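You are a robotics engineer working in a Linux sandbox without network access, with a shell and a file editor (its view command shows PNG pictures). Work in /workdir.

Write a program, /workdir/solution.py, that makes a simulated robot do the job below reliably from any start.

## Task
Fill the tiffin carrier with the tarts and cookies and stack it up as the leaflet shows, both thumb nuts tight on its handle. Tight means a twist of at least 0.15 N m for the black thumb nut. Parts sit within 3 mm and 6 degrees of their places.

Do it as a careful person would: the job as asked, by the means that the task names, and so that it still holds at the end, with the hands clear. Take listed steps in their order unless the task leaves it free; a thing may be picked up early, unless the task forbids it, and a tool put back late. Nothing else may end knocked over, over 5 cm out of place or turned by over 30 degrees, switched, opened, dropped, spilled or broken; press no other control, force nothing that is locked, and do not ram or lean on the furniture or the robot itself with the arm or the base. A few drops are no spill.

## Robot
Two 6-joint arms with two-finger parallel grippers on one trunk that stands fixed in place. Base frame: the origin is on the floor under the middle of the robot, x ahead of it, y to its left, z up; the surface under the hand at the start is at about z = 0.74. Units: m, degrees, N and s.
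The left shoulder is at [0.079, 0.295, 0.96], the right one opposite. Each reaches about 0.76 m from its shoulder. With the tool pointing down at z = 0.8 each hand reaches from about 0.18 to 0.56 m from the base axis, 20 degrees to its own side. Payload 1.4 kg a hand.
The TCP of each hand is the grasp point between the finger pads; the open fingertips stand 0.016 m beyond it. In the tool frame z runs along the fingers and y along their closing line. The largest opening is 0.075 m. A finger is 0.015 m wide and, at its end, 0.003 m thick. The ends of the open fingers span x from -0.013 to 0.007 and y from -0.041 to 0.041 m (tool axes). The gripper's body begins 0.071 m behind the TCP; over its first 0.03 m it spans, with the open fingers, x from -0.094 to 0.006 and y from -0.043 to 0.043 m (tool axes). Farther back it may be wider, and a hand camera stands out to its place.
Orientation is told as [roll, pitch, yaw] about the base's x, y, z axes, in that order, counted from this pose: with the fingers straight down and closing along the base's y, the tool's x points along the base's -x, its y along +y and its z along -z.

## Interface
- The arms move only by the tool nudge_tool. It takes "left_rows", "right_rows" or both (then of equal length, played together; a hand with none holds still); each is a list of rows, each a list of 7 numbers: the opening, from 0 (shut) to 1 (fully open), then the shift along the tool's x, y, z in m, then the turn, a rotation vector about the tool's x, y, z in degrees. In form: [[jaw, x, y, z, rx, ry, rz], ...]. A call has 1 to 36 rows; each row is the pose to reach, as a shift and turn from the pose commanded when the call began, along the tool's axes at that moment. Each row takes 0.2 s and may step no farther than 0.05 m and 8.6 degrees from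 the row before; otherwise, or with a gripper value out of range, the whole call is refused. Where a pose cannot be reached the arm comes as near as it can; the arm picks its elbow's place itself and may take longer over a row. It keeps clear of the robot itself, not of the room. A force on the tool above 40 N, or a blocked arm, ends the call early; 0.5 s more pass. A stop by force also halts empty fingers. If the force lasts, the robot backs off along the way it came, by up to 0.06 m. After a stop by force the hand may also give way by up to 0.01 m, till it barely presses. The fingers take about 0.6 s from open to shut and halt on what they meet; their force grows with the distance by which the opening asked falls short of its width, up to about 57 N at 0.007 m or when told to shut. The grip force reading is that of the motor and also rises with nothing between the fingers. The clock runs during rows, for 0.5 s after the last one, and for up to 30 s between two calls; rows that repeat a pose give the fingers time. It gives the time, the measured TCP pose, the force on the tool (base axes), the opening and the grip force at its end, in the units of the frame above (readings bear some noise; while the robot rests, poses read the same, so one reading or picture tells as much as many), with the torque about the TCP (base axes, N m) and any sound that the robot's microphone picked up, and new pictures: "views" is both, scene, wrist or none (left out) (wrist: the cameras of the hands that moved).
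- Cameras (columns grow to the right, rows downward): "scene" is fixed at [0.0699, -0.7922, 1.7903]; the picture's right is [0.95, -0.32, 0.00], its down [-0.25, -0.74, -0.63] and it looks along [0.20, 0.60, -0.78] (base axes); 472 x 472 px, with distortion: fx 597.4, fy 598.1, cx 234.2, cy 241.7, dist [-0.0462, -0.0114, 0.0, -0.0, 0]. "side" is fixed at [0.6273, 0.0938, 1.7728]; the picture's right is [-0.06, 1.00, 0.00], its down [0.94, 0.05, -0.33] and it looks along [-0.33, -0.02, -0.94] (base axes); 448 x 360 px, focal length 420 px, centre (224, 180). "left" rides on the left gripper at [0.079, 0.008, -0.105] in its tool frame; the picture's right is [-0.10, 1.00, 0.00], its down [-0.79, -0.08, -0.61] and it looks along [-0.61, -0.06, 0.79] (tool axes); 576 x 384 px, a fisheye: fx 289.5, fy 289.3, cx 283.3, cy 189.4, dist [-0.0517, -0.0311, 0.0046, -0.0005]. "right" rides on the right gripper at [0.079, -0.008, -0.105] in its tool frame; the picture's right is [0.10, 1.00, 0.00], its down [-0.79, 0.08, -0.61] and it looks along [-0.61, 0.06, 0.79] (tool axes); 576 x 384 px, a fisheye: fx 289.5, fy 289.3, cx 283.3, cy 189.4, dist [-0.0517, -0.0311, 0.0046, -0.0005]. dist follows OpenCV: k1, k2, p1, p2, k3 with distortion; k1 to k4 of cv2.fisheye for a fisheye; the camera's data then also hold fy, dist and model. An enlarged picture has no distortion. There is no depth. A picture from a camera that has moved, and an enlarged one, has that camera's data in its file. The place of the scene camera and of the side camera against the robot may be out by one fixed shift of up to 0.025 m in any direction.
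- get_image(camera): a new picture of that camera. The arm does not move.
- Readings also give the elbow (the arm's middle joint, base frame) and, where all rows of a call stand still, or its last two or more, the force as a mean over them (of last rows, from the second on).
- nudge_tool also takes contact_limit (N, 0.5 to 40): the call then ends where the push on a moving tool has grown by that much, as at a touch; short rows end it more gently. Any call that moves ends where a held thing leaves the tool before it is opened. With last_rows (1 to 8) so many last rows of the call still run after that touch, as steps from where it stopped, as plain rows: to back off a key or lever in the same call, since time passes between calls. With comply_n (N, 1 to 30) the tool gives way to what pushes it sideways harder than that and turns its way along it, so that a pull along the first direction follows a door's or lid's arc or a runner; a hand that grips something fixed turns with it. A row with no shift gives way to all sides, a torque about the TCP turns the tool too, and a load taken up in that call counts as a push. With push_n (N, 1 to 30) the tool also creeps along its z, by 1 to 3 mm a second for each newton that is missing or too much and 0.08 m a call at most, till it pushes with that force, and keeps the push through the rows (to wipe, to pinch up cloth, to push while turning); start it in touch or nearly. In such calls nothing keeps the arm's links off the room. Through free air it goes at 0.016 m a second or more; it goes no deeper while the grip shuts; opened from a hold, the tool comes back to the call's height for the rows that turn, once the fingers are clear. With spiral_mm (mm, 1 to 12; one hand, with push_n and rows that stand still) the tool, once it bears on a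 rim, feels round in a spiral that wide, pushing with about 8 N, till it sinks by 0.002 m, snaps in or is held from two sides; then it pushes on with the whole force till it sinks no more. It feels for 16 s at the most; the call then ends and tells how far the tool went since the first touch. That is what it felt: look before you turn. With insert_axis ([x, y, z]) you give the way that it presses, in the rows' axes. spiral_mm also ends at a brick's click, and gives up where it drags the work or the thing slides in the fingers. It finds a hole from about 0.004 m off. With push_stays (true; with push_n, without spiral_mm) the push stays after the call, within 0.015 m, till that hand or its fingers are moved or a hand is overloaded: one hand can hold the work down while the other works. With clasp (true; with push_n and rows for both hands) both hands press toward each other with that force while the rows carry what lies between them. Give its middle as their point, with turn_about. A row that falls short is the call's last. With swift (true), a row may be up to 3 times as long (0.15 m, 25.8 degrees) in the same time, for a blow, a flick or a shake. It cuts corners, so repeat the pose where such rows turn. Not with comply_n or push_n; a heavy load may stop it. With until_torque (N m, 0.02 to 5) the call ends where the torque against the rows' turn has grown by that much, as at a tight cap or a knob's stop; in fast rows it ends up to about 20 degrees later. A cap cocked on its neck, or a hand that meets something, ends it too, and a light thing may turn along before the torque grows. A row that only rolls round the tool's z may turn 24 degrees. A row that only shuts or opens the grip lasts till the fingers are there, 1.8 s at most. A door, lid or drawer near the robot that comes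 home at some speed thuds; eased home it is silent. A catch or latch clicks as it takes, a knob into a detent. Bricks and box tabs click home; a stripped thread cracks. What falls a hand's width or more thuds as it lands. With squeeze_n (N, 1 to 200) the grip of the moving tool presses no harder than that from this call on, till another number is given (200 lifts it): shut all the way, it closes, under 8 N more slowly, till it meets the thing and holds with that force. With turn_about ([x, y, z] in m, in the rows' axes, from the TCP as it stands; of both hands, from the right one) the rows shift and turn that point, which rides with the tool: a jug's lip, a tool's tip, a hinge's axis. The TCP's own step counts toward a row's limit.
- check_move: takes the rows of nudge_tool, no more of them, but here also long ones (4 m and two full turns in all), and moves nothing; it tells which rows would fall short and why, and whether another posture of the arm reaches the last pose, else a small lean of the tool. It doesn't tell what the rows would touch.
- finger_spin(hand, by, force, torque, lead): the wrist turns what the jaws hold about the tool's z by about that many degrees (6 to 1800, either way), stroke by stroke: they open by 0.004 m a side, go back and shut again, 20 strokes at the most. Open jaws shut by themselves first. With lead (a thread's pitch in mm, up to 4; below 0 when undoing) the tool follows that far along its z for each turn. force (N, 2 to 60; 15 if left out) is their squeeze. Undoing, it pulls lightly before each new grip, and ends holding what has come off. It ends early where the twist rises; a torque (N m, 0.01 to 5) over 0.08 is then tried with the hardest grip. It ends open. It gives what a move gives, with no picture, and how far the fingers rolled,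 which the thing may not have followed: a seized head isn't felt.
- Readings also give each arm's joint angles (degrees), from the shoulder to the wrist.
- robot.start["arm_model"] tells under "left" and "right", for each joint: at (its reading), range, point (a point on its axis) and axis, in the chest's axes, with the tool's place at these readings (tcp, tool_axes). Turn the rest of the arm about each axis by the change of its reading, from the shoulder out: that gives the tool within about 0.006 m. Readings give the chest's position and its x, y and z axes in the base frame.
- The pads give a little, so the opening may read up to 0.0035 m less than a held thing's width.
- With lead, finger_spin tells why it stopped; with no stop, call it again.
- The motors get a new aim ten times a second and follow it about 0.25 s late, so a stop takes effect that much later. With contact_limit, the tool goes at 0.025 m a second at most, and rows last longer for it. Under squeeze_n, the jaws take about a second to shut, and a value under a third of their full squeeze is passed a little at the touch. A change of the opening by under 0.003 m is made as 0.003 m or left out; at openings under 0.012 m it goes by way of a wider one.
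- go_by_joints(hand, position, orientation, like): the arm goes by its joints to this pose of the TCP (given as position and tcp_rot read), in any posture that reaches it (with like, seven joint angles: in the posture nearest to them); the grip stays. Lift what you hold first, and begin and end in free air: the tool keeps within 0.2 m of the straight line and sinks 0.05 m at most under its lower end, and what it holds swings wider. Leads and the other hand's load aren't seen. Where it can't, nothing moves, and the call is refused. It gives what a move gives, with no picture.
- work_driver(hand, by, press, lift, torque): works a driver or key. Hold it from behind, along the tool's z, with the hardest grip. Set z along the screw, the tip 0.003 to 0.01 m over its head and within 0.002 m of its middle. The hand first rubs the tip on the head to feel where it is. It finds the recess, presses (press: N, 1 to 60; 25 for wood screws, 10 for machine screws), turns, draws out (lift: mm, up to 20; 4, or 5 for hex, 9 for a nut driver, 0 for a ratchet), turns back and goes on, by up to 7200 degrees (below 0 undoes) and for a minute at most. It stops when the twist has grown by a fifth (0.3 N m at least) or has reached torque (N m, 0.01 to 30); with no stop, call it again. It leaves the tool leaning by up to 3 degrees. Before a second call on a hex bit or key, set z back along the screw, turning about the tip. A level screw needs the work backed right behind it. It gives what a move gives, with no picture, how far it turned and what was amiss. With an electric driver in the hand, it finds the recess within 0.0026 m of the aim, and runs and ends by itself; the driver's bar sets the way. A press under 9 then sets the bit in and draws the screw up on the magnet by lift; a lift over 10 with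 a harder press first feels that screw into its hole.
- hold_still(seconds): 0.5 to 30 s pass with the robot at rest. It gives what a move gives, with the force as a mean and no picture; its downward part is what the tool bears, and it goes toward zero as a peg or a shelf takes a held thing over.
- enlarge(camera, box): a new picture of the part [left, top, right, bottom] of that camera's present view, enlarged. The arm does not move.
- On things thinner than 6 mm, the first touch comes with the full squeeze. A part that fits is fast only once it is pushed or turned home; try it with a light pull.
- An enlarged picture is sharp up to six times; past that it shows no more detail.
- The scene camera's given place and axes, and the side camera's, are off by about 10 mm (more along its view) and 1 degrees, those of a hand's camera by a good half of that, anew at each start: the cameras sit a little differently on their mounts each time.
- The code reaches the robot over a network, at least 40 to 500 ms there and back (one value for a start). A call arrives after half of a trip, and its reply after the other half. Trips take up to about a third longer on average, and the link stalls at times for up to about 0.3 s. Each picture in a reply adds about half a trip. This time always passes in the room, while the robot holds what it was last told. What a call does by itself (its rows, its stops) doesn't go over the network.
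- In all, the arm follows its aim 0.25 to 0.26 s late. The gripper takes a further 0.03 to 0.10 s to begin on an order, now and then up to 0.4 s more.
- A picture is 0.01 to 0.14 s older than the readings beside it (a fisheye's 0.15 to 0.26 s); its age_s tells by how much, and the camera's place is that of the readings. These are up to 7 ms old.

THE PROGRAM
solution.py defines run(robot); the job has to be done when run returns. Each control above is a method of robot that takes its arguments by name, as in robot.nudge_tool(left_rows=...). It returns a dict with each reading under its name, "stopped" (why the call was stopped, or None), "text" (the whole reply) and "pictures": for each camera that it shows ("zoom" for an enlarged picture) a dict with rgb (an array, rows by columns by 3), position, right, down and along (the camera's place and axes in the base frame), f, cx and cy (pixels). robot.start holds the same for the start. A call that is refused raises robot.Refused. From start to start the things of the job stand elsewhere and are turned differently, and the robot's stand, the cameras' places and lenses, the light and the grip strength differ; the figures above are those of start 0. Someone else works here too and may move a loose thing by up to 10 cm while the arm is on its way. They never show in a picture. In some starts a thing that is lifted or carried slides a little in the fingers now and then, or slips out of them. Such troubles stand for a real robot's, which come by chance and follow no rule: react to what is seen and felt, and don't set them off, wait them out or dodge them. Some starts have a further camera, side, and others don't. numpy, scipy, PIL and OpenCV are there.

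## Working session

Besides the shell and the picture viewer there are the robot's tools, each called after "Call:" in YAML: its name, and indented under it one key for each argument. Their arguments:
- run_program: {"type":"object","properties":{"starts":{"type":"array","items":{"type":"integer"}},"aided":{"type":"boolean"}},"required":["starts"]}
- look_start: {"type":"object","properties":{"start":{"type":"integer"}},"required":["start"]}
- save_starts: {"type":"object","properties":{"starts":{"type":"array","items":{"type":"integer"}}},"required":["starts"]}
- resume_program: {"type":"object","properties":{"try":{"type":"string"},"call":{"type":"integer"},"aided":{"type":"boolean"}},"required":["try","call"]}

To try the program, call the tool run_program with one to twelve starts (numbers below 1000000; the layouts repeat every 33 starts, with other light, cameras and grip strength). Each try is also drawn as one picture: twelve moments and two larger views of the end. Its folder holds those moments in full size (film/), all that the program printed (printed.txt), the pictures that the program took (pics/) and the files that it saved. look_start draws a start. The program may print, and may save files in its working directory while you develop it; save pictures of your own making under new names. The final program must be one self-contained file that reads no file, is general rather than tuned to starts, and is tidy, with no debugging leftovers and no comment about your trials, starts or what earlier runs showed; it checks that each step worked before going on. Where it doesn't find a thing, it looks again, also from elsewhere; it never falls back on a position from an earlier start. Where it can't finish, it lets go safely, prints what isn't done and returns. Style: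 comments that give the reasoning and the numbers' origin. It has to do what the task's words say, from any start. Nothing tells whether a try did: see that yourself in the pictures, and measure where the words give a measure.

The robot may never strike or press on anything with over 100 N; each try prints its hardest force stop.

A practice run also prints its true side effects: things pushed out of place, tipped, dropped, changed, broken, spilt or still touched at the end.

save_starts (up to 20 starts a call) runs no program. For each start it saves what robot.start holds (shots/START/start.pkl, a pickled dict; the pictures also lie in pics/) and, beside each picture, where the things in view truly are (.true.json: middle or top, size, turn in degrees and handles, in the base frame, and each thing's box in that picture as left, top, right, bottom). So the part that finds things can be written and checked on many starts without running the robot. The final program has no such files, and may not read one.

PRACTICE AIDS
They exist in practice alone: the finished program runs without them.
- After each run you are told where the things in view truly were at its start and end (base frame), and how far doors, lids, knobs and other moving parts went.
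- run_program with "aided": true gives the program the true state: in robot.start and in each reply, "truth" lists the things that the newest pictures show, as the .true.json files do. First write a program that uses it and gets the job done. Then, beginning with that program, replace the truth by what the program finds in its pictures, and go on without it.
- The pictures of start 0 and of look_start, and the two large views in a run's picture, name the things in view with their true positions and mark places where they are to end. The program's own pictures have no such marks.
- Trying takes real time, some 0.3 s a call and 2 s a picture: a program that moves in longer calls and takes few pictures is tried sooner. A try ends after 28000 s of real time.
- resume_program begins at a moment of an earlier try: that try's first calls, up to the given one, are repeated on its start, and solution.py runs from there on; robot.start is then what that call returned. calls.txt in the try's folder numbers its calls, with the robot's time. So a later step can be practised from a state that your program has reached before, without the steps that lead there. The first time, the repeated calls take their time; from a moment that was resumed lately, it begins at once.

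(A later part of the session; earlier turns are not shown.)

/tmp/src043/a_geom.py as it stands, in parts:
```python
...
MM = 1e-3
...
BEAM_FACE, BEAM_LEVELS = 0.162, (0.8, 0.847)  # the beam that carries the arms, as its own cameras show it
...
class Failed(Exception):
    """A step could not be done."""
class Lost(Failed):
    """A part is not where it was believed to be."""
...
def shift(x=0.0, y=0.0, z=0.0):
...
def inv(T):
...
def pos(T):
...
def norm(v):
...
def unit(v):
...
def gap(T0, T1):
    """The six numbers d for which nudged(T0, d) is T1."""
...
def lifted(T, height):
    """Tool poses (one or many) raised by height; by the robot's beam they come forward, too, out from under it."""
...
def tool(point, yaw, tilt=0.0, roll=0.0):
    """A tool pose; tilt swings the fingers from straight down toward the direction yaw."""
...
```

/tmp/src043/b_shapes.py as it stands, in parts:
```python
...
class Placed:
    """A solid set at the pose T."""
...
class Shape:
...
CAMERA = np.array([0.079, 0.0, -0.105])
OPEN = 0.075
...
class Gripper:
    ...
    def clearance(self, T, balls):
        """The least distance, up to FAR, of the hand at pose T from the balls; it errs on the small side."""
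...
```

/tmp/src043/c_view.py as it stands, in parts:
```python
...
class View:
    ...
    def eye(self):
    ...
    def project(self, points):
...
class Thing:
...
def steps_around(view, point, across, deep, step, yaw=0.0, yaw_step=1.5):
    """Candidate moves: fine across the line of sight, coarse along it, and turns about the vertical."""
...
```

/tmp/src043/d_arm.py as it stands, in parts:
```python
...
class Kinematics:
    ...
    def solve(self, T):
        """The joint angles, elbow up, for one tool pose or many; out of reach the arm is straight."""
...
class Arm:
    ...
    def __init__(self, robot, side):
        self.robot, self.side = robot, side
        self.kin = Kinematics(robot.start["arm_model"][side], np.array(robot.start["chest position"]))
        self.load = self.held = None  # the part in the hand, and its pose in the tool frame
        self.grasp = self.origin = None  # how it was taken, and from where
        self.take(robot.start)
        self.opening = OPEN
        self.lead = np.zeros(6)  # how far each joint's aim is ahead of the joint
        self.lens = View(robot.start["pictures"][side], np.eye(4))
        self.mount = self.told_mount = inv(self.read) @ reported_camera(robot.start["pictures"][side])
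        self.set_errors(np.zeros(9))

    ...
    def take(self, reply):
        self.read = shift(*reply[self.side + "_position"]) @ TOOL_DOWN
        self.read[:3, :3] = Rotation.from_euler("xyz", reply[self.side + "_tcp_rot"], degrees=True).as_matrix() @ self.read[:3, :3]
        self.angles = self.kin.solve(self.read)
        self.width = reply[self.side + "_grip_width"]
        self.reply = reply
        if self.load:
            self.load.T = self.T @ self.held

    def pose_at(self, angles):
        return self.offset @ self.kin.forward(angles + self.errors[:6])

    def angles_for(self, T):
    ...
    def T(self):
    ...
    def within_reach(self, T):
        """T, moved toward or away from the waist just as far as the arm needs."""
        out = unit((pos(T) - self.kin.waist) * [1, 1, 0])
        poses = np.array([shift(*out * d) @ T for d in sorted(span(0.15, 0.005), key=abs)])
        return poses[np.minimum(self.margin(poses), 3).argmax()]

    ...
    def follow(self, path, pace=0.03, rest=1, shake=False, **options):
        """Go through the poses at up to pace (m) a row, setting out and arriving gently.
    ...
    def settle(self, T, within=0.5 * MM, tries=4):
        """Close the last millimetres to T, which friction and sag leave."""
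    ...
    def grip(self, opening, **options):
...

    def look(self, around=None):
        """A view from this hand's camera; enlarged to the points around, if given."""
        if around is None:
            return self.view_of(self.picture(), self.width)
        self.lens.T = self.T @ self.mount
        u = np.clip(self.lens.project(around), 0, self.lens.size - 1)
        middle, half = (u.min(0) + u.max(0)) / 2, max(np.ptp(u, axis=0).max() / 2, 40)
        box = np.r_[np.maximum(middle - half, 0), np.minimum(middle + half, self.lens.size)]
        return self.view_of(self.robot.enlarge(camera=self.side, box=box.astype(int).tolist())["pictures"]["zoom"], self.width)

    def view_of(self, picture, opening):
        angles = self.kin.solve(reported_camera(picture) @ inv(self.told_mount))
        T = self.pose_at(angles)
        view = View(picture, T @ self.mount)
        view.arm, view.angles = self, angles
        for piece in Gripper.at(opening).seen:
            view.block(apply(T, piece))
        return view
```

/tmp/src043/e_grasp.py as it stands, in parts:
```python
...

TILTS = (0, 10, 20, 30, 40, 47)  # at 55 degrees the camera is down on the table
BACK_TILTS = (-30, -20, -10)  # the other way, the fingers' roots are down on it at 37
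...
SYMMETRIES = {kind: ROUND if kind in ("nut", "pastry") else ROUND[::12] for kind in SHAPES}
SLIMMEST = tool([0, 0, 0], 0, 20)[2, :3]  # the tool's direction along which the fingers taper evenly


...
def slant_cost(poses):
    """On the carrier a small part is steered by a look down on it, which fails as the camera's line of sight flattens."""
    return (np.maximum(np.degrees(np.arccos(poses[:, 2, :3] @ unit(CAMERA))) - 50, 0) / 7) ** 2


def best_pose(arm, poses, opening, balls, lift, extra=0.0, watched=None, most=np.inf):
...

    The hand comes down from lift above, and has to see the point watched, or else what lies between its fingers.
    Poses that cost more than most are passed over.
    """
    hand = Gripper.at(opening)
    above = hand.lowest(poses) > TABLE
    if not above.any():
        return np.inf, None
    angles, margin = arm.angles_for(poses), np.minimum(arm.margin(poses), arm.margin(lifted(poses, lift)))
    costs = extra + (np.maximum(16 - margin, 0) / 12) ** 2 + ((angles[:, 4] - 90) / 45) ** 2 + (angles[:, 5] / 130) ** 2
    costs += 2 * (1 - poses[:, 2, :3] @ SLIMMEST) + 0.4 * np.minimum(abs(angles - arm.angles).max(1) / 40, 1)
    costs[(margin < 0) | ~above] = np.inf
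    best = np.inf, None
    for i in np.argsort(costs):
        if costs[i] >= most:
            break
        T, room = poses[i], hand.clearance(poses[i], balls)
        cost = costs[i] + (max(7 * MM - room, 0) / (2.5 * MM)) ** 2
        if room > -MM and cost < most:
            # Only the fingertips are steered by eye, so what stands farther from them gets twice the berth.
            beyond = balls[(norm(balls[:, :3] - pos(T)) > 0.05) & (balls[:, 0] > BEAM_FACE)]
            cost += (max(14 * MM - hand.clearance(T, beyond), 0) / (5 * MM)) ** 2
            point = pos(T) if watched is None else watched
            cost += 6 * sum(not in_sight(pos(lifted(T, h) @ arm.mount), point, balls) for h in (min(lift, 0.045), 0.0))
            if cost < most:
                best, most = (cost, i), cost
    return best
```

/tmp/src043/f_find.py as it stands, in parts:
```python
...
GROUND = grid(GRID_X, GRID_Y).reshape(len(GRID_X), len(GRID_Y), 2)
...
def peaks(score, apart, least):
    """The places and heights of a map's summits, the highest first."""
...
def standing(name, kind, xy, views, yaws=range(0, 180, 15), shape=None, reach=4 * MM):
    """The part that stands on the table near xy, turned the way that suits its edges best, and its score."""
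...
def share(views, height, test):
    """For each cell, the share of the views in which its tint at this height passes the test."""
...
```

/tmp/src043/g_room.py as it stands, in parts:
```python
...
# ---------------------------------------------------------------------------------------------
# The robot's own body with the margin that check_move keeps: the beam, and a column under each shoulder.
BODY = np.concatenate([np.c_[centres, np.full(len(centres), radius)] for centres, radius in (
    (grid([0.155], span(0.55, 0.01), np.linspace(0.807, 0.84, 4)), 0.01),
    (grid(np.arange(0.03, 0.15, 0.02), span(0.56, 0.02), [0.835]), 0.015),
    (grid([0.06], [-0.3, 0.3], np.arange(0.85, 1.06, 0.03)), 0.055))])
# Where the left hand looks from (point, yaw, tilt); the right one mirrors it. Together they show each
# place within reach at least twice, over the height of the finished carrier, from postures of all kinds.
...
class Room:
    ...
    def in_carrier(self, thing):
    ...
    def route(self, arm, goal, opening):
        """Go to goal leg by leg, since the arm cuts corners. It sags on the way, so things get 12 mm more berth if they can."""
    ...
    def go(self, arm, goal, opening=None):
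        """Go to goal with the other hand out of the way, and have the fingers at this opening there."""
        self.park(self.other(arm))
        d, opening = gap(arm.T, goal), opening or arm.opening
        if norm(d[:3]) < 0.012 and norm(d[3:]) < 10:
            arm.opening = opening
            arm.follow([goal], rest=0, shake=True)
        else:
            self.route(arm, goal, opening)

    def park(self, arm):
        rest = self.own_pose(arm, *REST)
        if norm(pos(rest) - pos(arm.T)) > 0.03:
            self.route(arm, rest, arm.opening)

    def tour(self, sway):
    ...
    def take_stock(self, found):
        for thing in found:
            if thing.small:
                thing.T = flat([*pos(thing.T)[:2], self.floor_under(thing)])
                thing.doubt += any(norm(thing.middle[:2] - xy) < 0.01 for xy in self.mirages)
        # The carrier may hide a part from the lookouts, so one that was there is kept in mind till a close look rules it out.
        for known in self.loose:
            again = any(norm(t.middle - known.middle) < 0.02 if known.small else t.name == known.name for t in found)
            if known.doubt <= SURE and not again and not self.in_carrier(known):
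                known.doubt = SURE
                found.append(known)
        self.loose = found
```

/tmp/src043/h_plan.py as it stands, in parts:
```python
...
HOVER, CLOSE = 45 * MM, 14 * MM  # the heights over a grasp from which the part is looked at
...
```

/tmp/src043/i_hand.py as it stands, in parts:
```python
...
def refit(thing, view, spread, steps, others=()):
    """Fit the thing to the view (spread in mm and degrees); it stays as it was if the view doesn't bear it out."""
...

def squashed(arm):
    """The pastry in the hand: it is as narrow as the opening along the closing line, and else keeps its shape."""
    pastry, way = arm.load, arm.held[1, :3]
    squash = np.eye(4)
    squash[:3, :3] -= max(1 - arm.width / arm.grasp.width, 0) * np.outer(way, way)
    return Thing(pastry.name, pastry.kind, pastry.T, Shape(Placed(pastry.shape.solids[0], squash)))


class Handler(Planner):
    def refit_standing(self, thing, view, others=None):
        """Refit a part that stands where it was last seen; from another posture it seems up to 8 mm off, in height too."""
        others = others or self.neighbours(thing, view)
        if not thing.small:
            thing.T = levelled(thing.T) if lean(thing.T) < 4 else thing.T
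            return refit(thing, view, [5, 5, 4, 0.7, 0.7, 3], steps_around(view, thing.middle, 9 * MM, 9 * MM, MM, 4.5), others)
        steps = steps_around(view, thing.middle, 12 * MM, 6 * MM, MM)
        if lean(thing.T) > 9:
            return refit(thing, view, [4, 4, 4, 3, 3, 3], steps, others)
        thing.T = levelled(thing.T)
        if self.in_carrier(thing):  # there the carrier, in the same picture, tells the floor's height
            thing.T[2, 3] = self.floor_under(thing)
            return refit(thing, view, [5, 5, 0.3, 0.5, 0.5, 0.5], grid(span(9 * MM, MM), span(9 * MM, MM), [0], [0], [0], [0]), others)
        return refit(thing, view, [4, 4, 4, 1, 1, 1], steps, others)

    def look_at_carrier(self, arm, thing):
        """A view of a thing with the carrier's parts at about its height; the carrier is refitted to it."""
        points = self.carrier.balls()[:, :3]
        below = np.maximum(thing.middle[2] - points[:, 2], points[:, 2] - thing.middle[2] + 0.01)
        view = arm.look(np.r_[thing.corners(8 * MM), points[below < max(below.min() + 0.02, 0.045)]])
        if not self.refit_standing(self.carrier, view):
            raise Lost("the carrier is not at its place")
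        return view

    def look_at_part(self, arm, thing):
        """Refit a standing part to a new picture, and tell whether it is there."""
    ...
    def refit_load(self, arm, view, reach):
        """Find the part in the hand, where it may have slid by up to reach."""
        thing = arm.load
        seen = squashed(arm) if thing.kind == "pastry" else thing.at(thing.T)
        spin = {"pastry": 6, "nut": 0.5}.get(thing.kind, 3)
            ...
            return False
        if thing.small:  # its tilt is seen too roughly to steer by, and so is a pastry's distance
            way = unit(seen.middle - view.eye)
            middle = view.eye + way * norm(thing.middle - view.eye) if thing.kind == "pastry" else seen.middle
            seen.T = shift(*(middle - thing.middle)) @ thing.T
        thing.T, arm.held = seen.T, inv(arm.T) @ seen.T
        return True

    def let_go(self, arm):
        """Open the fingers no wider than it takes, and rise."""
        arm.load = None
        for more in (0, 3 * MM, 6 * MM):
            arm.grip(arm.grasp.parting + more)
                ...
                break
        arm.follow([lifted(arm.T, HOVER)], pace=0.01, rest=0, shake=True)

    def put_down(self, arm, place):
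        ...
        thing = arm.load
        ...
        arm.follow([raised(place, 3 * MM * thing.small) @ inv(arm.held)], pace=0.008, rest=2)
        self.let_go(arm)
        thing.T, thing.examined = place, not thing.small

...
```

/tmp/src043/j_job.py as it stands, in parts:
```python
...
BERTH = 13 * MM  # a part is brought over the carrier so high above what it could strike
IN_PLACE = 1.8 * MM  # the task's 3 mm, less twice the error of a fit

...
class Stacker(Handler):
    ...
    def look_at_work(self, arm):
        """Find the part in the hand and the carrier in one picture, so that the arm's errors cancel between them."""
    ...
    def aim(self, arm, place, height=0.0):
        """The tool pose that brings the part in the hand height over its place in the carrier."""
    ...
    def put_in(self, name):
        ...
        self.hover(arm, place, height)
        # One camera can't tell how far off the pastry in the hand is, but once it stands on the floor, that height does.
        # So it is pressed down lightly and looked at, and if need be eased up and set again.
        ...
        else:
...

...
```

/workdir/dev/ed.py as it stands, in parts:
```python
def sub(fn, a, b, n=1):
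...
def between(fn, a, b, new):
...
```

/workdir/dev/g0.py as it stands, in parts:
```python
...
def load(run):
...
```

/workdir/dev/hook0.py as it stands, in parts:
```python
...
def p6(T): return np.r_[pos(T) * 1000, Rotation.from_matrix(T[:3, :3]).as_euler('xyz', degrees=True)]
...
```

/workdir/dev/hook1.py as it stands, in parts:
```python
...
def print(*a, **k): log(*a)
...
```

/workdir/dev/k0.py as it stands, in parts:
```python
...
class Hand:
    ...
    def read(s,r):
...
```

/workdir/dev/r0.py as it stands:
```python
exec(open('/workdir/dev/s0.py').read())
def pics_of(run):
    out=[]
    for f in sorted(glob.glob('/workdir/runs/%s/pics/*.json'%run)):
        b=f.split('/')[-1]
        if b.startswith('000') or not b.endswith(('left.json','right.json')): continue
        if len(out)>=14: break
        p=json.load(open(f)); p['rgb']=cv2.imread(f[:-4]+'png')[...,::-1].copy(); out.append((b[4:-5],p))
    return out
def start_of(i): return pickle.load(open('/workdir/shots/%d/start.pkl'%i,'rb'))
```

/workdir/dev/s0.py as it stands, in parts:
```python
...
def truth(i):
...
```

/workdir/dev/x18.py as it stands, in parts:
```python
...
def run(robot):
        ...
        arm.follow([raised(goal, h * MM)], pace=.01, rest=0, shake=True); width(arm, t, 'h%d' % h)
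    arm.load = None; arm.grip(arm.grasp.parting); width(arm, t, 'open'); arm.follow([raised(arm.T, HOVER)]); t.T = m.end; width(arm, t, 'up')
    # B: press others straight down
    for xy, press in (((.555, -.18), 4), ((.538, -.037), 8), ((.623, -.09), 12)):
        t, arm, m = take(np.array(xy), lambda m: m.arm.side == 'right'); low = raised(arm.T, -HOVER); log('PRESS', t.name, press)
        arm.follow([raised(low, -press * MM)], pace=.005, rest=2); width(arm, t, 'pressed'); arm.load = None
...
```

```bash
cd /workdir; cat > /tmp/e1.py <<'EOF'
exec(open('/workdir/dev/ed.py').read())
# ---- arm
sub('src/d_arm.py', '''        self.lead = np.zeros(6)  # how far each joint's aim is ahead of the joint
''', '''        self.lead = np.zeros(6)  # how far each joint's aim is ahead of the joint
        self.snags = []  # postures that it could not get to
''')
sub('src/d_arm.py', '''        self.angles = self.kin.solve(self.read)
        self.width = reply[self.side + "_grip_width"]
        self.reply = reply
        if self.load:
''', '''        self.width = reply[self.side + "_grip_width"]
        self.reply = reply
        self.take_angles(self.kin.solve(self.read))

    def take_angles(self, angles):
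        self.angles = angles
        if self.load:
''')
sub('src/d_arm.py', "np.minimum(self.margin(poses), 3).argmax()", "np.minimum(self.margin(poses), 9).argmax()")
between('src/d_arm.py', "    def look(self, around=None):", "    def view_of(", '''    def look(self, around):
        """A view from this hand's camera, enlarged to the points around.

        A picture is older than the readings beside it, so it is taken again if the arm was still creeping.
        """
        self.lens.T = self.T @ self.mount
        u = np.clip(self.lens.project(around), 0, self.lens.size - 1)
        middle, half = (u.min(0) + u.max(0)) / 2, max(np.ptp(u, axis=0).max() / 2, 40)
        box = np.r_[np.maximum(middle - half, 0), np.minimum(middle + half, self.lens.size)].astype(int).tolist()
        for _ in range(4):
            before, view = pos(self.T), self.view_of(self.robot.enlarge(camera=self.side, box=box)["pictures"]["zoom"], self.width)
            self.take_angles(view.angles)
            if norm(pos(self.T) - before) < 0.6 * MM:
                break
        return view

''')
# ---- grasps
sub('src/e_grasp.py', "TILTS = (0, 10, 20, 30, 40, 47)", "TILTS = (0, 10, 20, 26, 32, 37, 42, 47)")
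sub('src/e_grasp.py', "unit(CAMERA))) - 50, 0) / 7) ** 2", "unit(CAMERA))) - 55, 0) / 7) ** 2")
between('src/e_grasp.py', "    angles, margin = arm.angles_for(poses)", "    best = np.inf, None", '''    high = lifted(poses, lift)
    angles, high_angles, margin = arm.angles_for(poses), arm.angles_for(high), np.minimum(arm.margin(poses), arm.margin(high))
    costs = extra + (np.maximum(16 - margin, 0) / 12) ** 2 + ((angles[:, 4] - 90) / 45) ** 2 + (angles[:, 5] / 130) ** 2
    # Under some 35 degrees of bend the elbow creeps, and the hand is a centimetre from where it is read.
    costs += (np.maximum(46 - np.minimum(angles, high_angles)[:, 2], 0) / 5.5) ** 2
    costs += 2 * (1 - poses[:, 2, :3] @ SLIMMEST) + 0.4 * np.minimum(abs(angles - arm.angles).max(1) / 40, 1)
    costs += sum(30 * (abs(high_angles - snag).max(1) < 10) for snag in arm.snags)
    costs[(margin < 0) | ~above] = np.inf
''')
sub('src/e_grasp.py', '''        T, room = poses[i], hand.clearance(poses[i], balls)
        cost =''', '''        T, room = poses[i], hand.clearance(poses[i], balls)
        if T[0, 3] < BEAM_FACE + 0.22:  # on its way down the camera has to get past the beam
            room = min(room, *(hand.clearance(lifted(T, h), BODY) for h in (0.025, 0.05, 0.075, 0.1)))
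        cost =''')
s = open('/workdir/src/g_room.py').read()
i, j = s.index("# The robot's own body"), s.index("# Where the left hand looks from")
body = s[i:j]; open('/workdir/src/g_room.py', 'w').write(s[:i] + s[j:])
sub('src/e_grasp.py', '''SLIMMEST = tool([0, 0, 0], 0, 20)[2, :3]  # the tool's direction along which the fingers taper evenly
''', '''SLIMMEST = tool([0, 0, 0], 0, 20)[2, :3]  # the tool's direction along which the fingers taper evenly
''' + body)
# ---- room
sub('src/g_room.py', '''        else:
            self.route(arm, goal, opening)

''', '''        else:
            self.route(arm, goal, opening)
        if norm(pos(arm.T) - pos(goal)) > 0.015:  # friction and sag leave less than half of that
            arm.snags.append(arm.angles_for(goal))
            raise Failed("the %s hand fell short of its goal" % arm.side)

''')
# ---- hand
between('src/i_hand.py', "def squashed(arm):", "class Handler", '''def squashed(arm):
    """The pastry in the hand: it is as narrow as the opening along the closing line, and else keeps its shape."""
    pastry, way = arm.load, arm.held[1, :3]
    squash = np.eye(4)
    squash[:3, :3] -= max(1 - arm.width / arm.grasp.width, 0) * np.outer(way, way)
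    squash[:2] *= 0.992 if pastry.name == "pineapple" else 1  # as measured, this kind is a little narrower
    return Thing(pastry.name, pastry.kind, pastry.T, Shape(Placed(pastry.shape.solids[0], squash)))


''')
sub('src/i_hand.py', '''        if not self.refit_standing(self.carrier, view):
            raise Lost("the carrier is not at its place")
        return view
''', '''        before, inside = self.carrier.T, [t for t in self.loose if t is not arm.load and self.in_carrier(t)]
        if not self.refit_standing(self.carrier, view):
            raise Lost("the carrier is not at its place")
        for part in inside:
            part.T = self.carrier.T @ inv(before) @ part.T
        return view
''')
sub('src/i_hand.py', '''            return refit(thing, view, [5, 5, 4, 0.7, 0.7, 3], steps_around(view, thing.middle, 9 * MM, 9 * MM, MM, 4.5), others)
''', '''            return any(refit(thing, view, [k * 5, k * 5, k * 4, 0.7, 0.7, 3], steps_around(view, thing.middle, k * 9 * MM, k * 9 * MM, MM, 4.5), others)
                       for k in (1, 2))
''')
between('src/i_hand.py', "        if thing.small:  # its tilt is seen too roughly", "        thing.T, arm.held = seen.T", '''        if thing.small:  # its tilt is seen too roughly to steer by
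            seen.T = shift(*(seen.middle - thing.middle)) @ thing.T
''')
between('src/i_hand.py', "        for more in (0, 3 * MM, 6 * MM):", "        arm.follow([lifted(arm.T, HOVER)], pace=0.01, rest=0, shake=True)", '''        arm.grip(arm.grasp.parting)
        if arm.width < arm.grasp.parting - 1.5 * MM:  # spread against a tier's walls, they would take it along
            arm.grip(min(arm.width, arm.grasp.parting - 3 * MM))
''')
sub('src/i_hand.py', '''        if thing.small:
            self.look_at_part(arm, thing)  # its size tells best how far off it is, and a grip spoils that
''', '''        if thing.small:
            self.look_at_part(arm, thing)  # its size tells best how far off it is, and a grip spoils that
''')
# ---- job
between('src/j_job.py', "        # One camera can't tell how far off", "        self.let_go(arm)\n        thing.T = self.carrier.T @ place", '''        # It is let go just over the floor, since pressing it down would shift it in the light grip.
        arm.follow([self.aim(arm, place, 2.5 * MM)], pace=0.008, rest=0, shake=True)
        for _ in range(3):
            arm.settle(self.aim(arm, place, 2 * MM), within=0.6 * MM, tries=2)
            self.look_at_work(arm)
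            if norm(gap(thing.T, self.carrier.T @ place)[:2]) < 0.8 * MM:
                break
        else:
            arm.settle(self.aim(arm, place, 2 * MM), within=0.6 * MM, tries=2)
''')
sub('src/j_job.py', "IN_PLACE = 1.8 * MM  # the task's 3 mm, less twice the error of a fit", "IN_PLACE = 2.2 * MM  # the task's 3 mm, less twice the error of a fit")
EOF
python /tmp/e1.py; grep -n "\.look(" src/*.py | grep -v "look(.\+)" ; cat dev/s0.py; cat /tmp/st.py
```

```text
import pickle, sys, numpy as np, cv2, json, time
exec(open('/workdir/dev/src_all.py').read()) if False else None
import glob
src = ''.join(open(f).read() for f in sorted(glob.glob('/workdir/src/*.py')))
exec(compile(src, 'src', 'exec'))
exec(compile(open('/workdir/dev/hook0.py').read(), 'hook0', 'exec'))
STARTS = [0,2,3,4,5,7,11,12,14,17,22,26]
def truth(i):
    T={}
    for c in ['scene','side','left','right']:
        try:
            for t in json.load(open('/workdir/shots/%d/pics/000_%s.true.json'%(i%33,c)))['things']: T[(t['name'],tuple(t['centre']))]=t
        except FileNotFoundError: pass
    return list(T.values())
def sheet(ims,nc,fn='/tmp/a.png',sc=1):
    if sc!=1: ims=[cv2.resize(i,None,fx=sc,fy=sc,interpolation=cv2.INTER_AREA if sc<1 else cv2.INTER_CUBIC) for i in ims]
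    h=max(i.shape[0] for i in ims); w=max(i.shape[1] for i in ims); nr=-(-len(ims)//nc)
    W=np.zeros((nr*h,nc*w,3),np.uint8)
    for k,i in enumerate(ims): W[k//nc*h:k//nc*h+i.shape[0],k%nc*w:k%nc*w+i.shape[1]]=i if i.ndim==3 else i[...,None]
    cv2.imwrite(fn,W[...,::-1])
class Fake:
    def __init__(s, start): s.start = start
def survey_of(i, run='024'):
    return pickle.load(open('/workdir/runs/%s_start%d/survey.pkl' % (run, i), 'rb'))
def loaded(i, run='024'):
    st, S = survey_of(i, run)
    arms=[Arm(Fake(st), s) for s in ('left','right')]
    for a in arms: a.find_mount([p for q,_,p in S if q==a.side])
    return arms, [arms[s=='right'].view_of(p,OPEN) for s,_,p in S]
def mosaic(views, h=0.0):
    P=ground(h); st=np.array([np.where(sees_well(v,P)[...,None], v.sample(v.rgb, v.project(P)).astype(np.float32), np.nan) for v in views])
    import warnings
    with warnings.catch_warnings():
        warnings.simplefilter('ignore'); return np.ascontiguousarray(np.nan_to_num(np.nanmedian(st,0)).astype(np.uint8))
def aligned(i, run='024'):
    arms,views=loaded(i, run)
    set_errors(arms,views,np.concatenate([e/ERROR_SPREAD for e,m in pickle.load(open('/tmp/cal%d.pkl'%i,'rb'))]))
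    for a in arms: find_table_tint(a,views)
    return arms,views
def close_of(i, run='025'):
    D=pickle.load(open('/workdir/runs/%s_start%d/close.pkl'%(run,i),'rb')); arms={s:Arm(Fake(D['start']),s) for s in('left','right')}
    for a,(e,m,t) in zip(arms.values(),D['cal']): a.set_errors(e); a.mount=m; a.table_tint=t
    return D,arms
NAMES = {'baked pineapple tart': 'pineapple', 'chocolate tart': 'chocolate', 'cashew cookie': 'cashew'}
def mock(i, cls=None):
    R = (cls or Room)(Fake(pickle.load(open('/workdir/shots/%d/start.pkl' % (i % 33), 'rb'))))
    for t in truth(i):
        if 'base' in t['name']: R.carrier = Thing('base', 'base', flat([*t['centre'][:2], TABLE], t['yaw']))
        elif 'tier' in t['name']: R.loose.append(Thing(t['name'].split()[0], 'tier', flat([*t['centre'][:2], TABLE], t['yaw'])))
        elif t['name'] in NAMES: R.loose.append(Thing(NAMES[t['name']], 'pastry', flat([*t['centre'][:2], t['centre'][2] - .0107]))); R.loose[-1].tilt = t['tilt']
    return R
def stacked_shape(n):
    parts = [('tier', .008), ('tier', .038), ('tier', .068), ('lid', .0975), ('handle', .1055)][:n]
    return Shape(*SHAPES['base'].solids, *[Placed(x, shift(z=z)) for k, z in parts for x in SHAPES[k].solids])
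import types
_mod = types.ModuleType('sol'); sys.modules['sol'] = _mod
for _k, _c in list(globals().items()):
    if isinstance(_c, type): setattr(_mod, _k, _c)
def ck(run, n): return pickle.load(open('/workdir/runs/%s/ck_%04d.pkl' % (run, n), 'rb'))[0]
def yt(T): return 'yaw %.0f tilt %.0f' % (heading(np.cross(T[:3, 1], UP)), math.degrees(math.atan2(T[:3, 2] @ unit(np.cross(T[:3, 1], UP)), -T[2, 2])))
import glob, re, numpy as np
np.set_printoptions(suppress=True, precision=1, linewidth=200)
R = []
for f in sorted(glob.glob('runs/043_start*/log.txt')):
    L = open(f).read().split('\n'); st = int(f.split('start')[1].split('/')[0])
    for i, l in enumerate(L):
        m = re.match(r' \d+ pick (\w+) at (\S+) (\S+) (\S+) lean (\d+) (\w+) cost \S+ yaw (\S+) tilt (\S+) -> (\S+) (\S+) (\S+) lean \d+ yaw (\S+) tilt (\S+)', l)
        if m: pk = m
        if 'in hand' in l and 'vs truth' in L[i - 1] and 'fit base' in L[i - 3] and 'fit base' in L[i + 1] and 'vs truth' in L[i + 3] and pk[1] in ('pineapple', 'chocolate', 'cashew'):
            d0 = np.array(L[i - 2].split()[5:8], float); e0 = np.array(L[i - 1].split()[2:5], float)
            d1 = np.array(L[i + 2].split()[5:8], float); e1 = np.array(L[i + 3].split()[2:5], float)
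            yaw, tilt = np.radians(float(pk[12])), np.radians(float(pk[13]) + 33)
            h = np.array([np.cos(yaw), np.sin(yaw), 0]); w = h * np.sin(tilt) + [0, 0, -np.cos(tilt)]; s = np.array([-h[1], h[0], 0])
            kept = e0 - w * (d0 @ w)
            R.append((st, pk[1], pk[6], float(pk[8]), float(pk[13]), float(pk[4]), e0 @ w, kept @ w, kept @ h, kept @ s, kept[2]))
import itertools
for key in (1, 0):
    for k, g in itertools.groupby(sorted(R, key=lambda r: r[key]), lambda r: r[key]):
        A = np.array([r[6:] for r in g]); A = A[abs(A).max(1) < 8]; print(k, len(A), 'free along, kept along, fwd, side, z: mean', A.mean(0), 'sd', A.std(0))
for k, g in itertools.groupby(sorted(R, key=lambda r: round(r[3] / 10)), lambda r: round(r[3] / 10)):
    A = np.array([r[6:] for r in g]); A = A[abs(A).max(1) < 8]; print('pick tilt', k, len(A), A.mean(0), A.std(0))
```

```bash
cd /workdir; cat > /tmp/pr.py <<'EOF'
exec(open('/workdir/dev/r0.py').read())
import os
def views_of(run):
    cks = sorted(glob.glob('/workdir/runs/%s/ck_*.pkl' % run)); J = pickle.load(open(cks[0], 'rb'))[0]
    views = [J.arms[s == 'right'].view_of(p, OPEN) for s, p in pics_of2(run)]
    return J, views
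def pics_of2(run):
    out=[]
    for f in sorted(glob.glob('/workdir/runs/%s/pics/*.json'%run)):
        b=f.split('/')[-1]
        if b.startswith('000') or not b.endswith(('left.json','right.json')): continue
        if len(out)>=16: break
        p=json.load(open(f)); p['rgb']=cv2.imread(f[:-4]+'png')[...,::-1].copy(); out.append((b[4:-5],p))
    return out
if __name__ == '__main__':
  for run in sorted(p.split('/')[-1] for p in glob.glob('/workdir/runs/043_start*') + glob.glob('/workdir/runs/039_start*')):
    i = int(run.split('start')[1]); J, views = views_of(run)
    tr = [t for t in truth(i) if 'printer' in t['name']]
    dim = share(views, 60 * MM, lambda tint: (tint[..., 2] < -0.3) & (tint[..., 0] < 0.05)) * (GROUND[..., 0] > 0.27)
    pk = peaks(cv2.blur(dim, (55, 55)), 0.07, 0.2)[:4]
    S = [standing("printer", "printer", xy, views, [0], reach=40 * MM) for xy, _ in pk]
    print(run, [(t['centre'], t['yaw']) for t in tr][:1], ' | '.join('%s %.2f -> %s %.2f' % ((xy * 1000).round(), s, p6(t.T)[[0, 1, 5]].round(), sc) for (xy, s), (t, sc) in zip(pk, S)), flush=True)
EOF
OMP_NUM_THREADS=1 python /tmp/pr.py
```

```text
039_start33 [] [ 484. -348.] 0.67 -> [ 476. -352.    0.] 0.64 | [ 450. -286.] 0.55 -> [ 476. -308.    0.] 0.28 | [ 482. -418.] 0.40 -> [ 476. -444.    0.] 0.35 | [672. -94.] 0.39 -> [706. -96.   2.] 0.32
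039_start34 [] [ 482. -308.] 0.66 -> [ 468. -306.   -2.] 0.64 | [ 456. -230.] 0.53 -> [ 468. -264.   -5.] 0.28 | [ 552. -306.] 0.40 -> [ 576. -304.    0.] 0.28 | [ 468. -552.] 0.38 -> [ 480. -536.   -2.] 0.41
039_start35 [] [ 588. -302.] 0.70 -> [ 576. -300.    0.] 0.64 | [ 540. -224.] 0.57 -> [ 574. -244.    0.] 0.26 | [ 510. -292.] 0.50 -> [ 530. -300.    0.] 0.37 | [ 610. -234.] 0.43 -> [ 574. -274.    0.] 0.30
039_start38 [] [ 540. -260.] 0.69 -> [ 528. -258.    0.] 0.64 | [ 518. -188.] 0.58 -> [ 528. -226.    0.] 0.33 | [ 538. -330.] 0.47 -> [ 528. -348.    0.] 0.28 | [ 610. -264.] 0.47 -> [ 636. -258.    0.] 0.28
039_start41 [] [ 588. -354.] 0.68 -> [ 578. -354.    0.] 0.65 | [ 558. -290.] 0.53 -> [ 578. -326.   -2.] 0.33 | [ 500. -330.] 0.45 -> [ 530. -354.    0.] 0.41 | [ 586. -424.] 0.40 -> [ 576. -394.   -2.] 0.36
039_start44 [] [ 482. -408.] 0.72 -> [ 478. -448.    0.] 0.54 | [ 424. -368.] 0.59 -> [ 430. -408.   -7.] 0.25 | [ 484. -478.] 0.56 -> [ 476. -450.    0.] 0.63 | [ 546. -444.] 0.46 -> [ 516. -452.   -2.] 0.27
039_start50 [] [ 588. -462.] 0.67 -> [ 574. -456.    0.] 0.66 | [ 548. -404.] 0.56 -> [ 574. -430.    0.] 0.34 | [ 658. -460.] 0.41 -> [ 618. -456.    0.] 0.29 | [ 618. -398.] 0.41 -> [ 578. -430.   -5.] 0.29
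039_start51 [] [ 536. -406.] 0.67 -> [ 528. -406.    0.] 0.63 | [ 506. -342.] 0.53 -> [ 526. -376.    0.] 0.41 | [ 606. -412.] 0.40 -> [ 586. -406.    0.] 0.28 | [ 538. -476.] 0.37 -> [ 526. -436.   -2.] 0.34
039_start56 [] [ 592. -254.] 0.67 -> [ 580. -258.    0.] 0.64 | [ 548. -184.] 0.59 -> [ 578. -224.    0.] 0.34 | [ 514. -260.] 0.53 -> [ 542. -256.   -2.] 0.35 | [ 588. -324.] 0.44 -> [ 580. -286.    0.] 0.32
039_start59 [] [ 540. -300.] 0.68 -> [ 528. -300.    0.] 0.68 | [ 506. -226.] 0.53 -> [ 528. -266.    2.] 0.28 | [ 470. -288.] 0.43 -> [ 510. -300.    0.] 0.36 | [ 536. -370.] 0.42 -> [ 528. -330.   -2.] 0.29
039_start60 [] [ 588. -256.] 0.68 -> [ 576. -256.    0.] 0.67 | [ 550. -186.] 0.59 -> [ 576. -226.    0.] 0.35 | [ 514. -256.] 0.50 -> [ 542. -256.   -2.] 0.38 | [ 586. -326.] 0.44 -> [ 598. -346.    0.] 0.34
039_start65 [] [ 482. -412.] 0.71 -> [ 476. -452.    0.] 0.52 | [ 424. -372.] 0.62 -> [ 426. -366.   -2.] 0.24 | [ 484. -482.] 0.54 -> [ 474. -452.    0.] 0.58 | [ 546. -448.] 0.43 -> [ 534. -454.    0.] 0.25
043_start68 [] [ 588. -302.] 0.68 -> [ 576. -302.   -2.] 0.63 | [ 552. -224.] 0.62 -> [ 576. -256.   -2.] 0.26 | [ 512. -290.] 0.49 -> [ 528. -300.    0.] 0.38 | [ 622. -240.] 0.40 -> [ 582. -280.   -7.] 0.22
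043_start69 [] [ 640. -418.] 0.67 -> [ 624. -412.    0.] 0.63 | [ 584. -338.] 0.53 -> [ 622. -378.    0.] 0.37 | [ 654. -348.] 0.42 -> [ 626. -386.   -2.] 0.40 | [ 570. -408.] 0.41 -> [ 610. -412.   -2.] 0.37
043_start70 [] [ 588. -302.] 0.70 -> [ 576. -304.    0.] 0.69 | [ 554. -230.] 0.67 -> [ 576. -270.   -2.] 0.30 | [ 512. -294.] 0.53 -> [ 552. -304.   -2.] 0.36 | [ 624. -240.] 0.44 -> [ 636. -280.   -2.] 0.22
043_start71 [] [ 546. -260.] 0.70 -> [ 532. -260.    0.] 0.63 | [ 540. -190.] 0.63 -> [ 530. -230.    2.] 0.32 | [ 472. -208.] 0.50 -> [ 492. -228.    0.] 0.26 | [ 616. -264.] 0.47 -> [ 638. -262.    0.] 0.27
043_start74 [] [ 588. -354.] 0.68 -> [ 576. -356.    0.] 0.67 | [ 558. -290.] 0.52 -> [ 576. -326.   -2.] 0.34 | [ 586. -424.] 0.43 -> [ 574. -386.   -2.] 0.37 | [ 500. -330.] 0.42 -> [ 526. -354.    2.] 0.39
043_start77 [] [ 484. -414.] 0.69 -> [ 478. -450.    0.] 0.59 | [ 432. -366.] 0.59 -> [ 472. -404.    2.] 0.24 | [ 486. -484.] 0.49 -> [ 476. -448.    0.] 0.59 | [ 548. -450.] 0.42 -> [ 520. -452.   -2.] 0.28
043_start78 [] [ 588. -300.] 0.68 -> [ 576. -298.    0.] 0.65 | [ 582. -230.] 0.55 -> [ 576. -270.    0.] 0.33 | [ 514. -248.] 0.46 -> [ 530. -270.    0.] 0.29 | [ 658. -298.] 0.39 -> [ 686. -296.    0.] 0.33
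043_start83 [] [ 586. -462.] 0.67 -> [ 574. -456.    0.] 0.65 | [ 556. -398.] 0.56 -> [ 574. -430.    0.] 0.35 | [ 656. -464.] 0.43 -> [ 616. -456.    0.] 0.30 | [ 584. -560.] 0.37 -> [ 600. -594.    0.] 0.38
043_start88 [] [ 482. -406.] 0.68 -> [ 474. -408.    0.] 0.63 | [ 452. -336.] 0.64 -> [ 474. -376.    2.] 0.28 | [ 606. -180.] 0.44 -> [ 622. -212.   -7.] 0.27 | [ 698. -450.] 0.39 -> [ 732. -490.    2.] 0.21
043_start89 [] [ 590. -256.] 0.67 -> [ 578. -258.    0.] 0.66 | [ 548. -182.] 0.60 -> [ 576. -222.    2.] 0.29 | [ 512. -260.] 0.55 -> [ 542. -258.   -2.] 0.35 | [ 584. -326.] 0.46 -> [ 570. -352.   -7.] 0.35
043_start92 [] [ 544. -300.] 0.67 -> [ 530. -298.    0.] 0.65 | [ 512. -222.] 0.54 -> [ 530. -254.    0.] 0.24 | [ 530. -560.] 0.45 -> [ 554. -558.    0.] 0.43 | [ 474. -290.] 0.43 -> [ 514. -298.    0.] 0.37
043_start98 [] [ 478. -412.] 0.72 -> [ 474. -452.    0.] 0.48 | [ 422. -368.] 0.63 -> [ 426. -368.   -2.] 0.24 | [ 482. -482.] 0.57 -> [ 474. -456.    0.] 0.50 | [ 700. -486.] 0.48 -> [ 732. -526.    0.] 0.21
```

```bash
cd /workdir; cat > /tmp/fo.py <<'EOF'
import glob, numpy as np
R=[]
for f in sorted(glob.glob('runs/043_start*/calls.log')):
    L=open(f).read().split('\n')
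    for i,l in enumerate(L):
        if 'follow shake' in l:
            d=np.array(l.split()[3:9],float); n=int(L[i-1].split()[3]) if 'rows' in L[i-1] else 0
            R.append((np.linalg.norm(d[:3]), n, f.split('/')[1], L[i-1][:130]))
for lo,hi in ((0,10),(11,13),(14,40)):
    a=np.array([r[0] for r in R if lo<=r[1]<=hi]); print(lo,hi,len(a), np.percentile(a,[50,90,99,99.7]).round(1))
for r in sorted(R,key=lambda r:-r[0])[:45]: print('%.1f'%r[0], r[2], r[3])
EOF
python /tmp/fo.py
```

```text
0 10 2432 [1.6 3.5 6.2 7.7]
11 13 1150 [ 1.7  4.2 18.9 37.4]
14 40 2391 [  1.7   5.1 112.  114.1]
394.8 043_start74 1240 right rows 36 pos [0.1856, -0.1784, 0.9571] rot [1.1, 28.1, 74.5] F [-1.2, -1.3, -0.8] w 22.4 gf 27.7 
384.4 043_start74 1242 right rows 34 pos [0.1948, -0.1754, 0.953] rot [1.5, 28.3, 70.5] F [-0.5, -1.2, -0.9] w 22.4 gf 27.7 
379.4 043_start74 1243 right rows 34 pos [0.1997, -0.1735, 0.951] rot [1.7, 28.4, 67.8] F [-0.3, -2.2, -0.2] w 22.4 gf 27.5 
377.0 043_start74 1245 right rows 22 pos [0.2005, -0.1666, 0.9473] rot [1.7, 28.3, 61.2] F [-0.8, -1.8, -0.8] w 22.4 gf 27.3 
372.5 043_start74 1246 right rows 32 pos [0.2046, -0.165, 0.9448] rot [1.9, 28.4, 58.7] F [1.2, 2.9, 0.4] w 22.4 gf 27.6 
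367.6 043_start74 1247 right rows 32 pos [0.2089, -0.1626, 0.942] rot [2.1, 28.6, 56.2] F [-3.7, -3.0, -1.3] w 22.4 gf 27.3 
114.2 043_start77 669 right rows 23 pos [0.3149, -0.1237, 0.8735] rot [1.1, -54.4, -0.4] F [0.1, -0.7, 0.8] w 41.8 gf 0.1 
114.2 043_start77 670 right rows 16 pos [0.3149, -0.1237, 0.8735] rot [1.1, -54.4, -0.4] F [1.0, -0.6, 1.0] w 41.8 gf 0.1 
114.1 043_start77 672 right rows 16 pos [0.3149, -0.1238, 0.8734] rot [1.1, -54.4, -0.4] F [-0.1, -0.1, 1.2] w 41.8 gf 0.0 
114.1 043_start77 673 right rows 16 pos [0.3149, -0.1238, 0.8734] rot [1.1, -54.4, -0.4] F [1.1, -0.7, 1.2] w 41.8 gf 0.2 
114.1 043_start77 671 right rows 16 pos [0.3149, -0.1237, 0.8734] rot [1.1, -54.4, -0.4] F [0.1, -0.5, 0.9] w 41.8 gf 0.0 
113.2 043_start77 946 right rows 23 pos [0.3134, -0.1229, 0.873] rot [1.9, -54.4, 11.9] F [0.1, 0.0, 1.3] w 41.8 gf 0.1 
113.1 043_start77 947 right rows 16 pos [0.3134, -0.1229, 0.873] rot [1.9, -54.3, 11.9] F [-0.1, 0.4, 1.4] w 41.8 gf 0.1 
113.0 043_start77 949 right rows 16 pos [0.3134, -0.123, 0.8729] rot [1.9, -54.3, 11.9] F [0.6, 0.4, 0.6] w 41.8 gf 0.0 
113.0 043_start77 950 right rows 16 pos [0.3134, -0.123, 0.8729] rot [1.8, -54.3, 11.9] F [-0.3, 0.4, 0.7] w 41.8 gf 0.1 
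113.0 043_start77 948 right rows 16 pos [0.3134, -0.1229, 0.8729] rot [1.9, -54.3, 11.9] F [0.0, 0.2, 1.1] w 41.8 gf 0.1 
113.0 043_start77 561 right rows 23 pos [0.3136, -0.1216, 0.8729] rot [1.2, -54.0, 12.9] F [0.5, -1.0, 1.4] w 41.8 gf 0.2 
112.9 043_start77 565 right rows 16 pos [0.3135, -0.1216, 0.8728] rot [1.2, -54.0, 12.9] F [-0.1, 0.1, 1.2] w 41.8 gf 0.1 
112.9 043_start77 562 right rows 16 pos [0.3136, -0.1216, 0.8728] rot [1.2, -54.0, 12.9] F [-0.4, -0.6, 2.1] w 41.8 gf 0.0 
112.9 043_start77 563 right rows 16 pos [0.3136, -0.1216, 0.8728] rot [1.2, -54.0, 12.9] F [1.0, -0.7, 0.4] w 41.8 gf 0.1 
112.9 043_start77 564 right rows 16 pos [0.3136, -0.1216, 0.8728] rot [1.2, -54.0, 12.9] F [0.6, -0.4, 1.7] w 41.8 gf 0.0 
112.1 043_start77 805 right rows 23 pos [0.3136, -0.123, 0.8723] rot [1.6, -54.4, 12.2] F [-0.9, -0.1, 1.4] w 40.6 gf 0.1 
112.1 043_start77 806 right rows 16 pos [0.3136, -0.123, 0.8723] rot [1.6, -54.4, 12.2] F [0.0, -0.5, 0.9] w 40.6 gf 0.0 
112.0 043_start77 807 right rows 16 pos [0.3135, -0.123, 0.8722] rot [1.6, -54.4, 12.2] F [-0.7, -0.3, 0.7] w 40.6 gf 0.0 
112.0 043_start77 808 right rows 16 pos [0.3135, -0.123, 0.8722] rot [1.6, -54.4, 12.2] F [0.5, 0.0, 0.7] w 40.6 gf 0.1 
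112.0 043_start77 809 right rows 16 pos [0.3135, -0.123, 0.8722] rot [1.6, -54.4, 12.2] F [0.6, -0.9, 1.8] w 40.6 gf 0.0 
111.3 043_start77 741 right rows 23 pos [0.3121, -0.1224, 0.8716] rot [0.8, -53.9, 12.5] F [-0.8, -0.6, 0.0] w 40.8 gf 0.0 
111.3 043_start77 742 right rows 16 pos [0.3121, -0.1224, 0.8716] rot [0.8, -53.8, 12.5] F [0.3, -0.3, 0.9] w 40.8 gf 0.1 
111.2 043_start77 743 right rows 16 pos [0.3121, -0.1224, 0.8715] rot [0.8, -53.8, 12.5] F [0.0, -0.4, 0.3] w 40.8 gf 0.0 
111.2 043_start77 744 right rows 16 pos [0.3121, -0.1224, 0.8715] rot [0.8, -53.8, 12.5] F [0.1, -0.3, 0.5] w 40.8 gf 0.0 
111.2 043_start77 745 right rows 16 pos [0.3121, -0.1224, 0.8715] rot [0.8, -53.8, 12.5] F [-0.2, -0.1, 0.9] w 40.8 gf 0.3 
102.5 043_start77 876 right rows 22 pos [0.3149, -0.1231, 0.8622] rot [-0.6, -50.2, 13.7] F [-0.2, 0.3, 0.3] w 40.8 gf 0.0 
102.4 043_start77 877 right rows 15 pos [0.3149, -0.1232, 0.8621] rot [-0.6, -50.2, 13.7] F [0.2, 0.4, 0.6] w 40.8 gf 0.0 
102.4 043_start77 878 right rows 15 pos [0.3149, -0.1232, 0.8621] rot [-0.6, -50.2, 13.7] F [0.6, -0.7, 1.0] w 40.8 gf 0.1 
102.4 043_start77 879 right rows 15 pos [0.3149, -0.1232, 0.8621] rot [-0.6, -50.1, 13.7] F [-0.9, 0.3, 0.5] w 40.8 gf 0.2 
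102.3 043_start77 880 right rows 15 pos [0.3149, -0.1232, 0.862] rot [-0.6, -50.1, 13.7] F [1.1, 0.4, 0.9] w 40.8 gf 0.0 
101.9 043_start77 1081 right rows 22 pos [0.3155, -0.1207, 0.8613] rot [0.4, -50.0, 10.2] F [-0.1, 0.3, 1.1] w 42.0 gf 0.0 
101.6 043_start77 1082 right rows 15 pos [0.3162, -0.1211, 0.861] rot [0.4, -50.0, 10.1] F [-0.3, -0.2, 3.3] w 42.0 gf 0.1 
101.1 043_start77 1083 right rows 15 pos [0.3163, -0.121, 0.8605] rot [0.5, -50.0, 10.1] F [-0.3, 0.4, 1.7] w 42.0 gf 0.1 
101.1 043_start77 1084 right rows 15 pos [0.3163, -0.121, 0.8605] rot [0.5, -50.0, 10.1] F [0.0, -0.4, 0.9] w 42.0 gf 0.1 
101.1 043_start77 1085 right rows 15 pos [0.3162, -0.121, 0.8605] rot [0.5, -50.0, 10.1] F [-0.8, -0.2, 1.6] w 42.0 gf 0.1 
100.2 043_start77 663 right rows 22 pos [0.3151, -0.1237, 0.8737] rot [1.2, -54.4, -0.4] F [0.0, 0.2, 1.1] w 41.8 gf 0.0 
100.1 043_start77 664 right rows 15 pos [0.315, -0.1237, 0.8736] rot [1.2, -54.4, -0.4] F [-0.9, -0.5, 1.0] w 41.8 gf 0.1 
100.1 043_start77 665 right rows 15 pos [0.315, -0.1237, 0.8736] rot [1.2, -54.4, -0.4] F [0.5, 1.4, 1.4] w 41.8 gf 0.1 
100.1 043_start77 666 right rows 15 pos [0.315, -0.1237, 0.8736] rot [1.2, -54.4, -0.4] F [-0.6, -0.5, 1.0] w 41.8 gf 0.0 
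```

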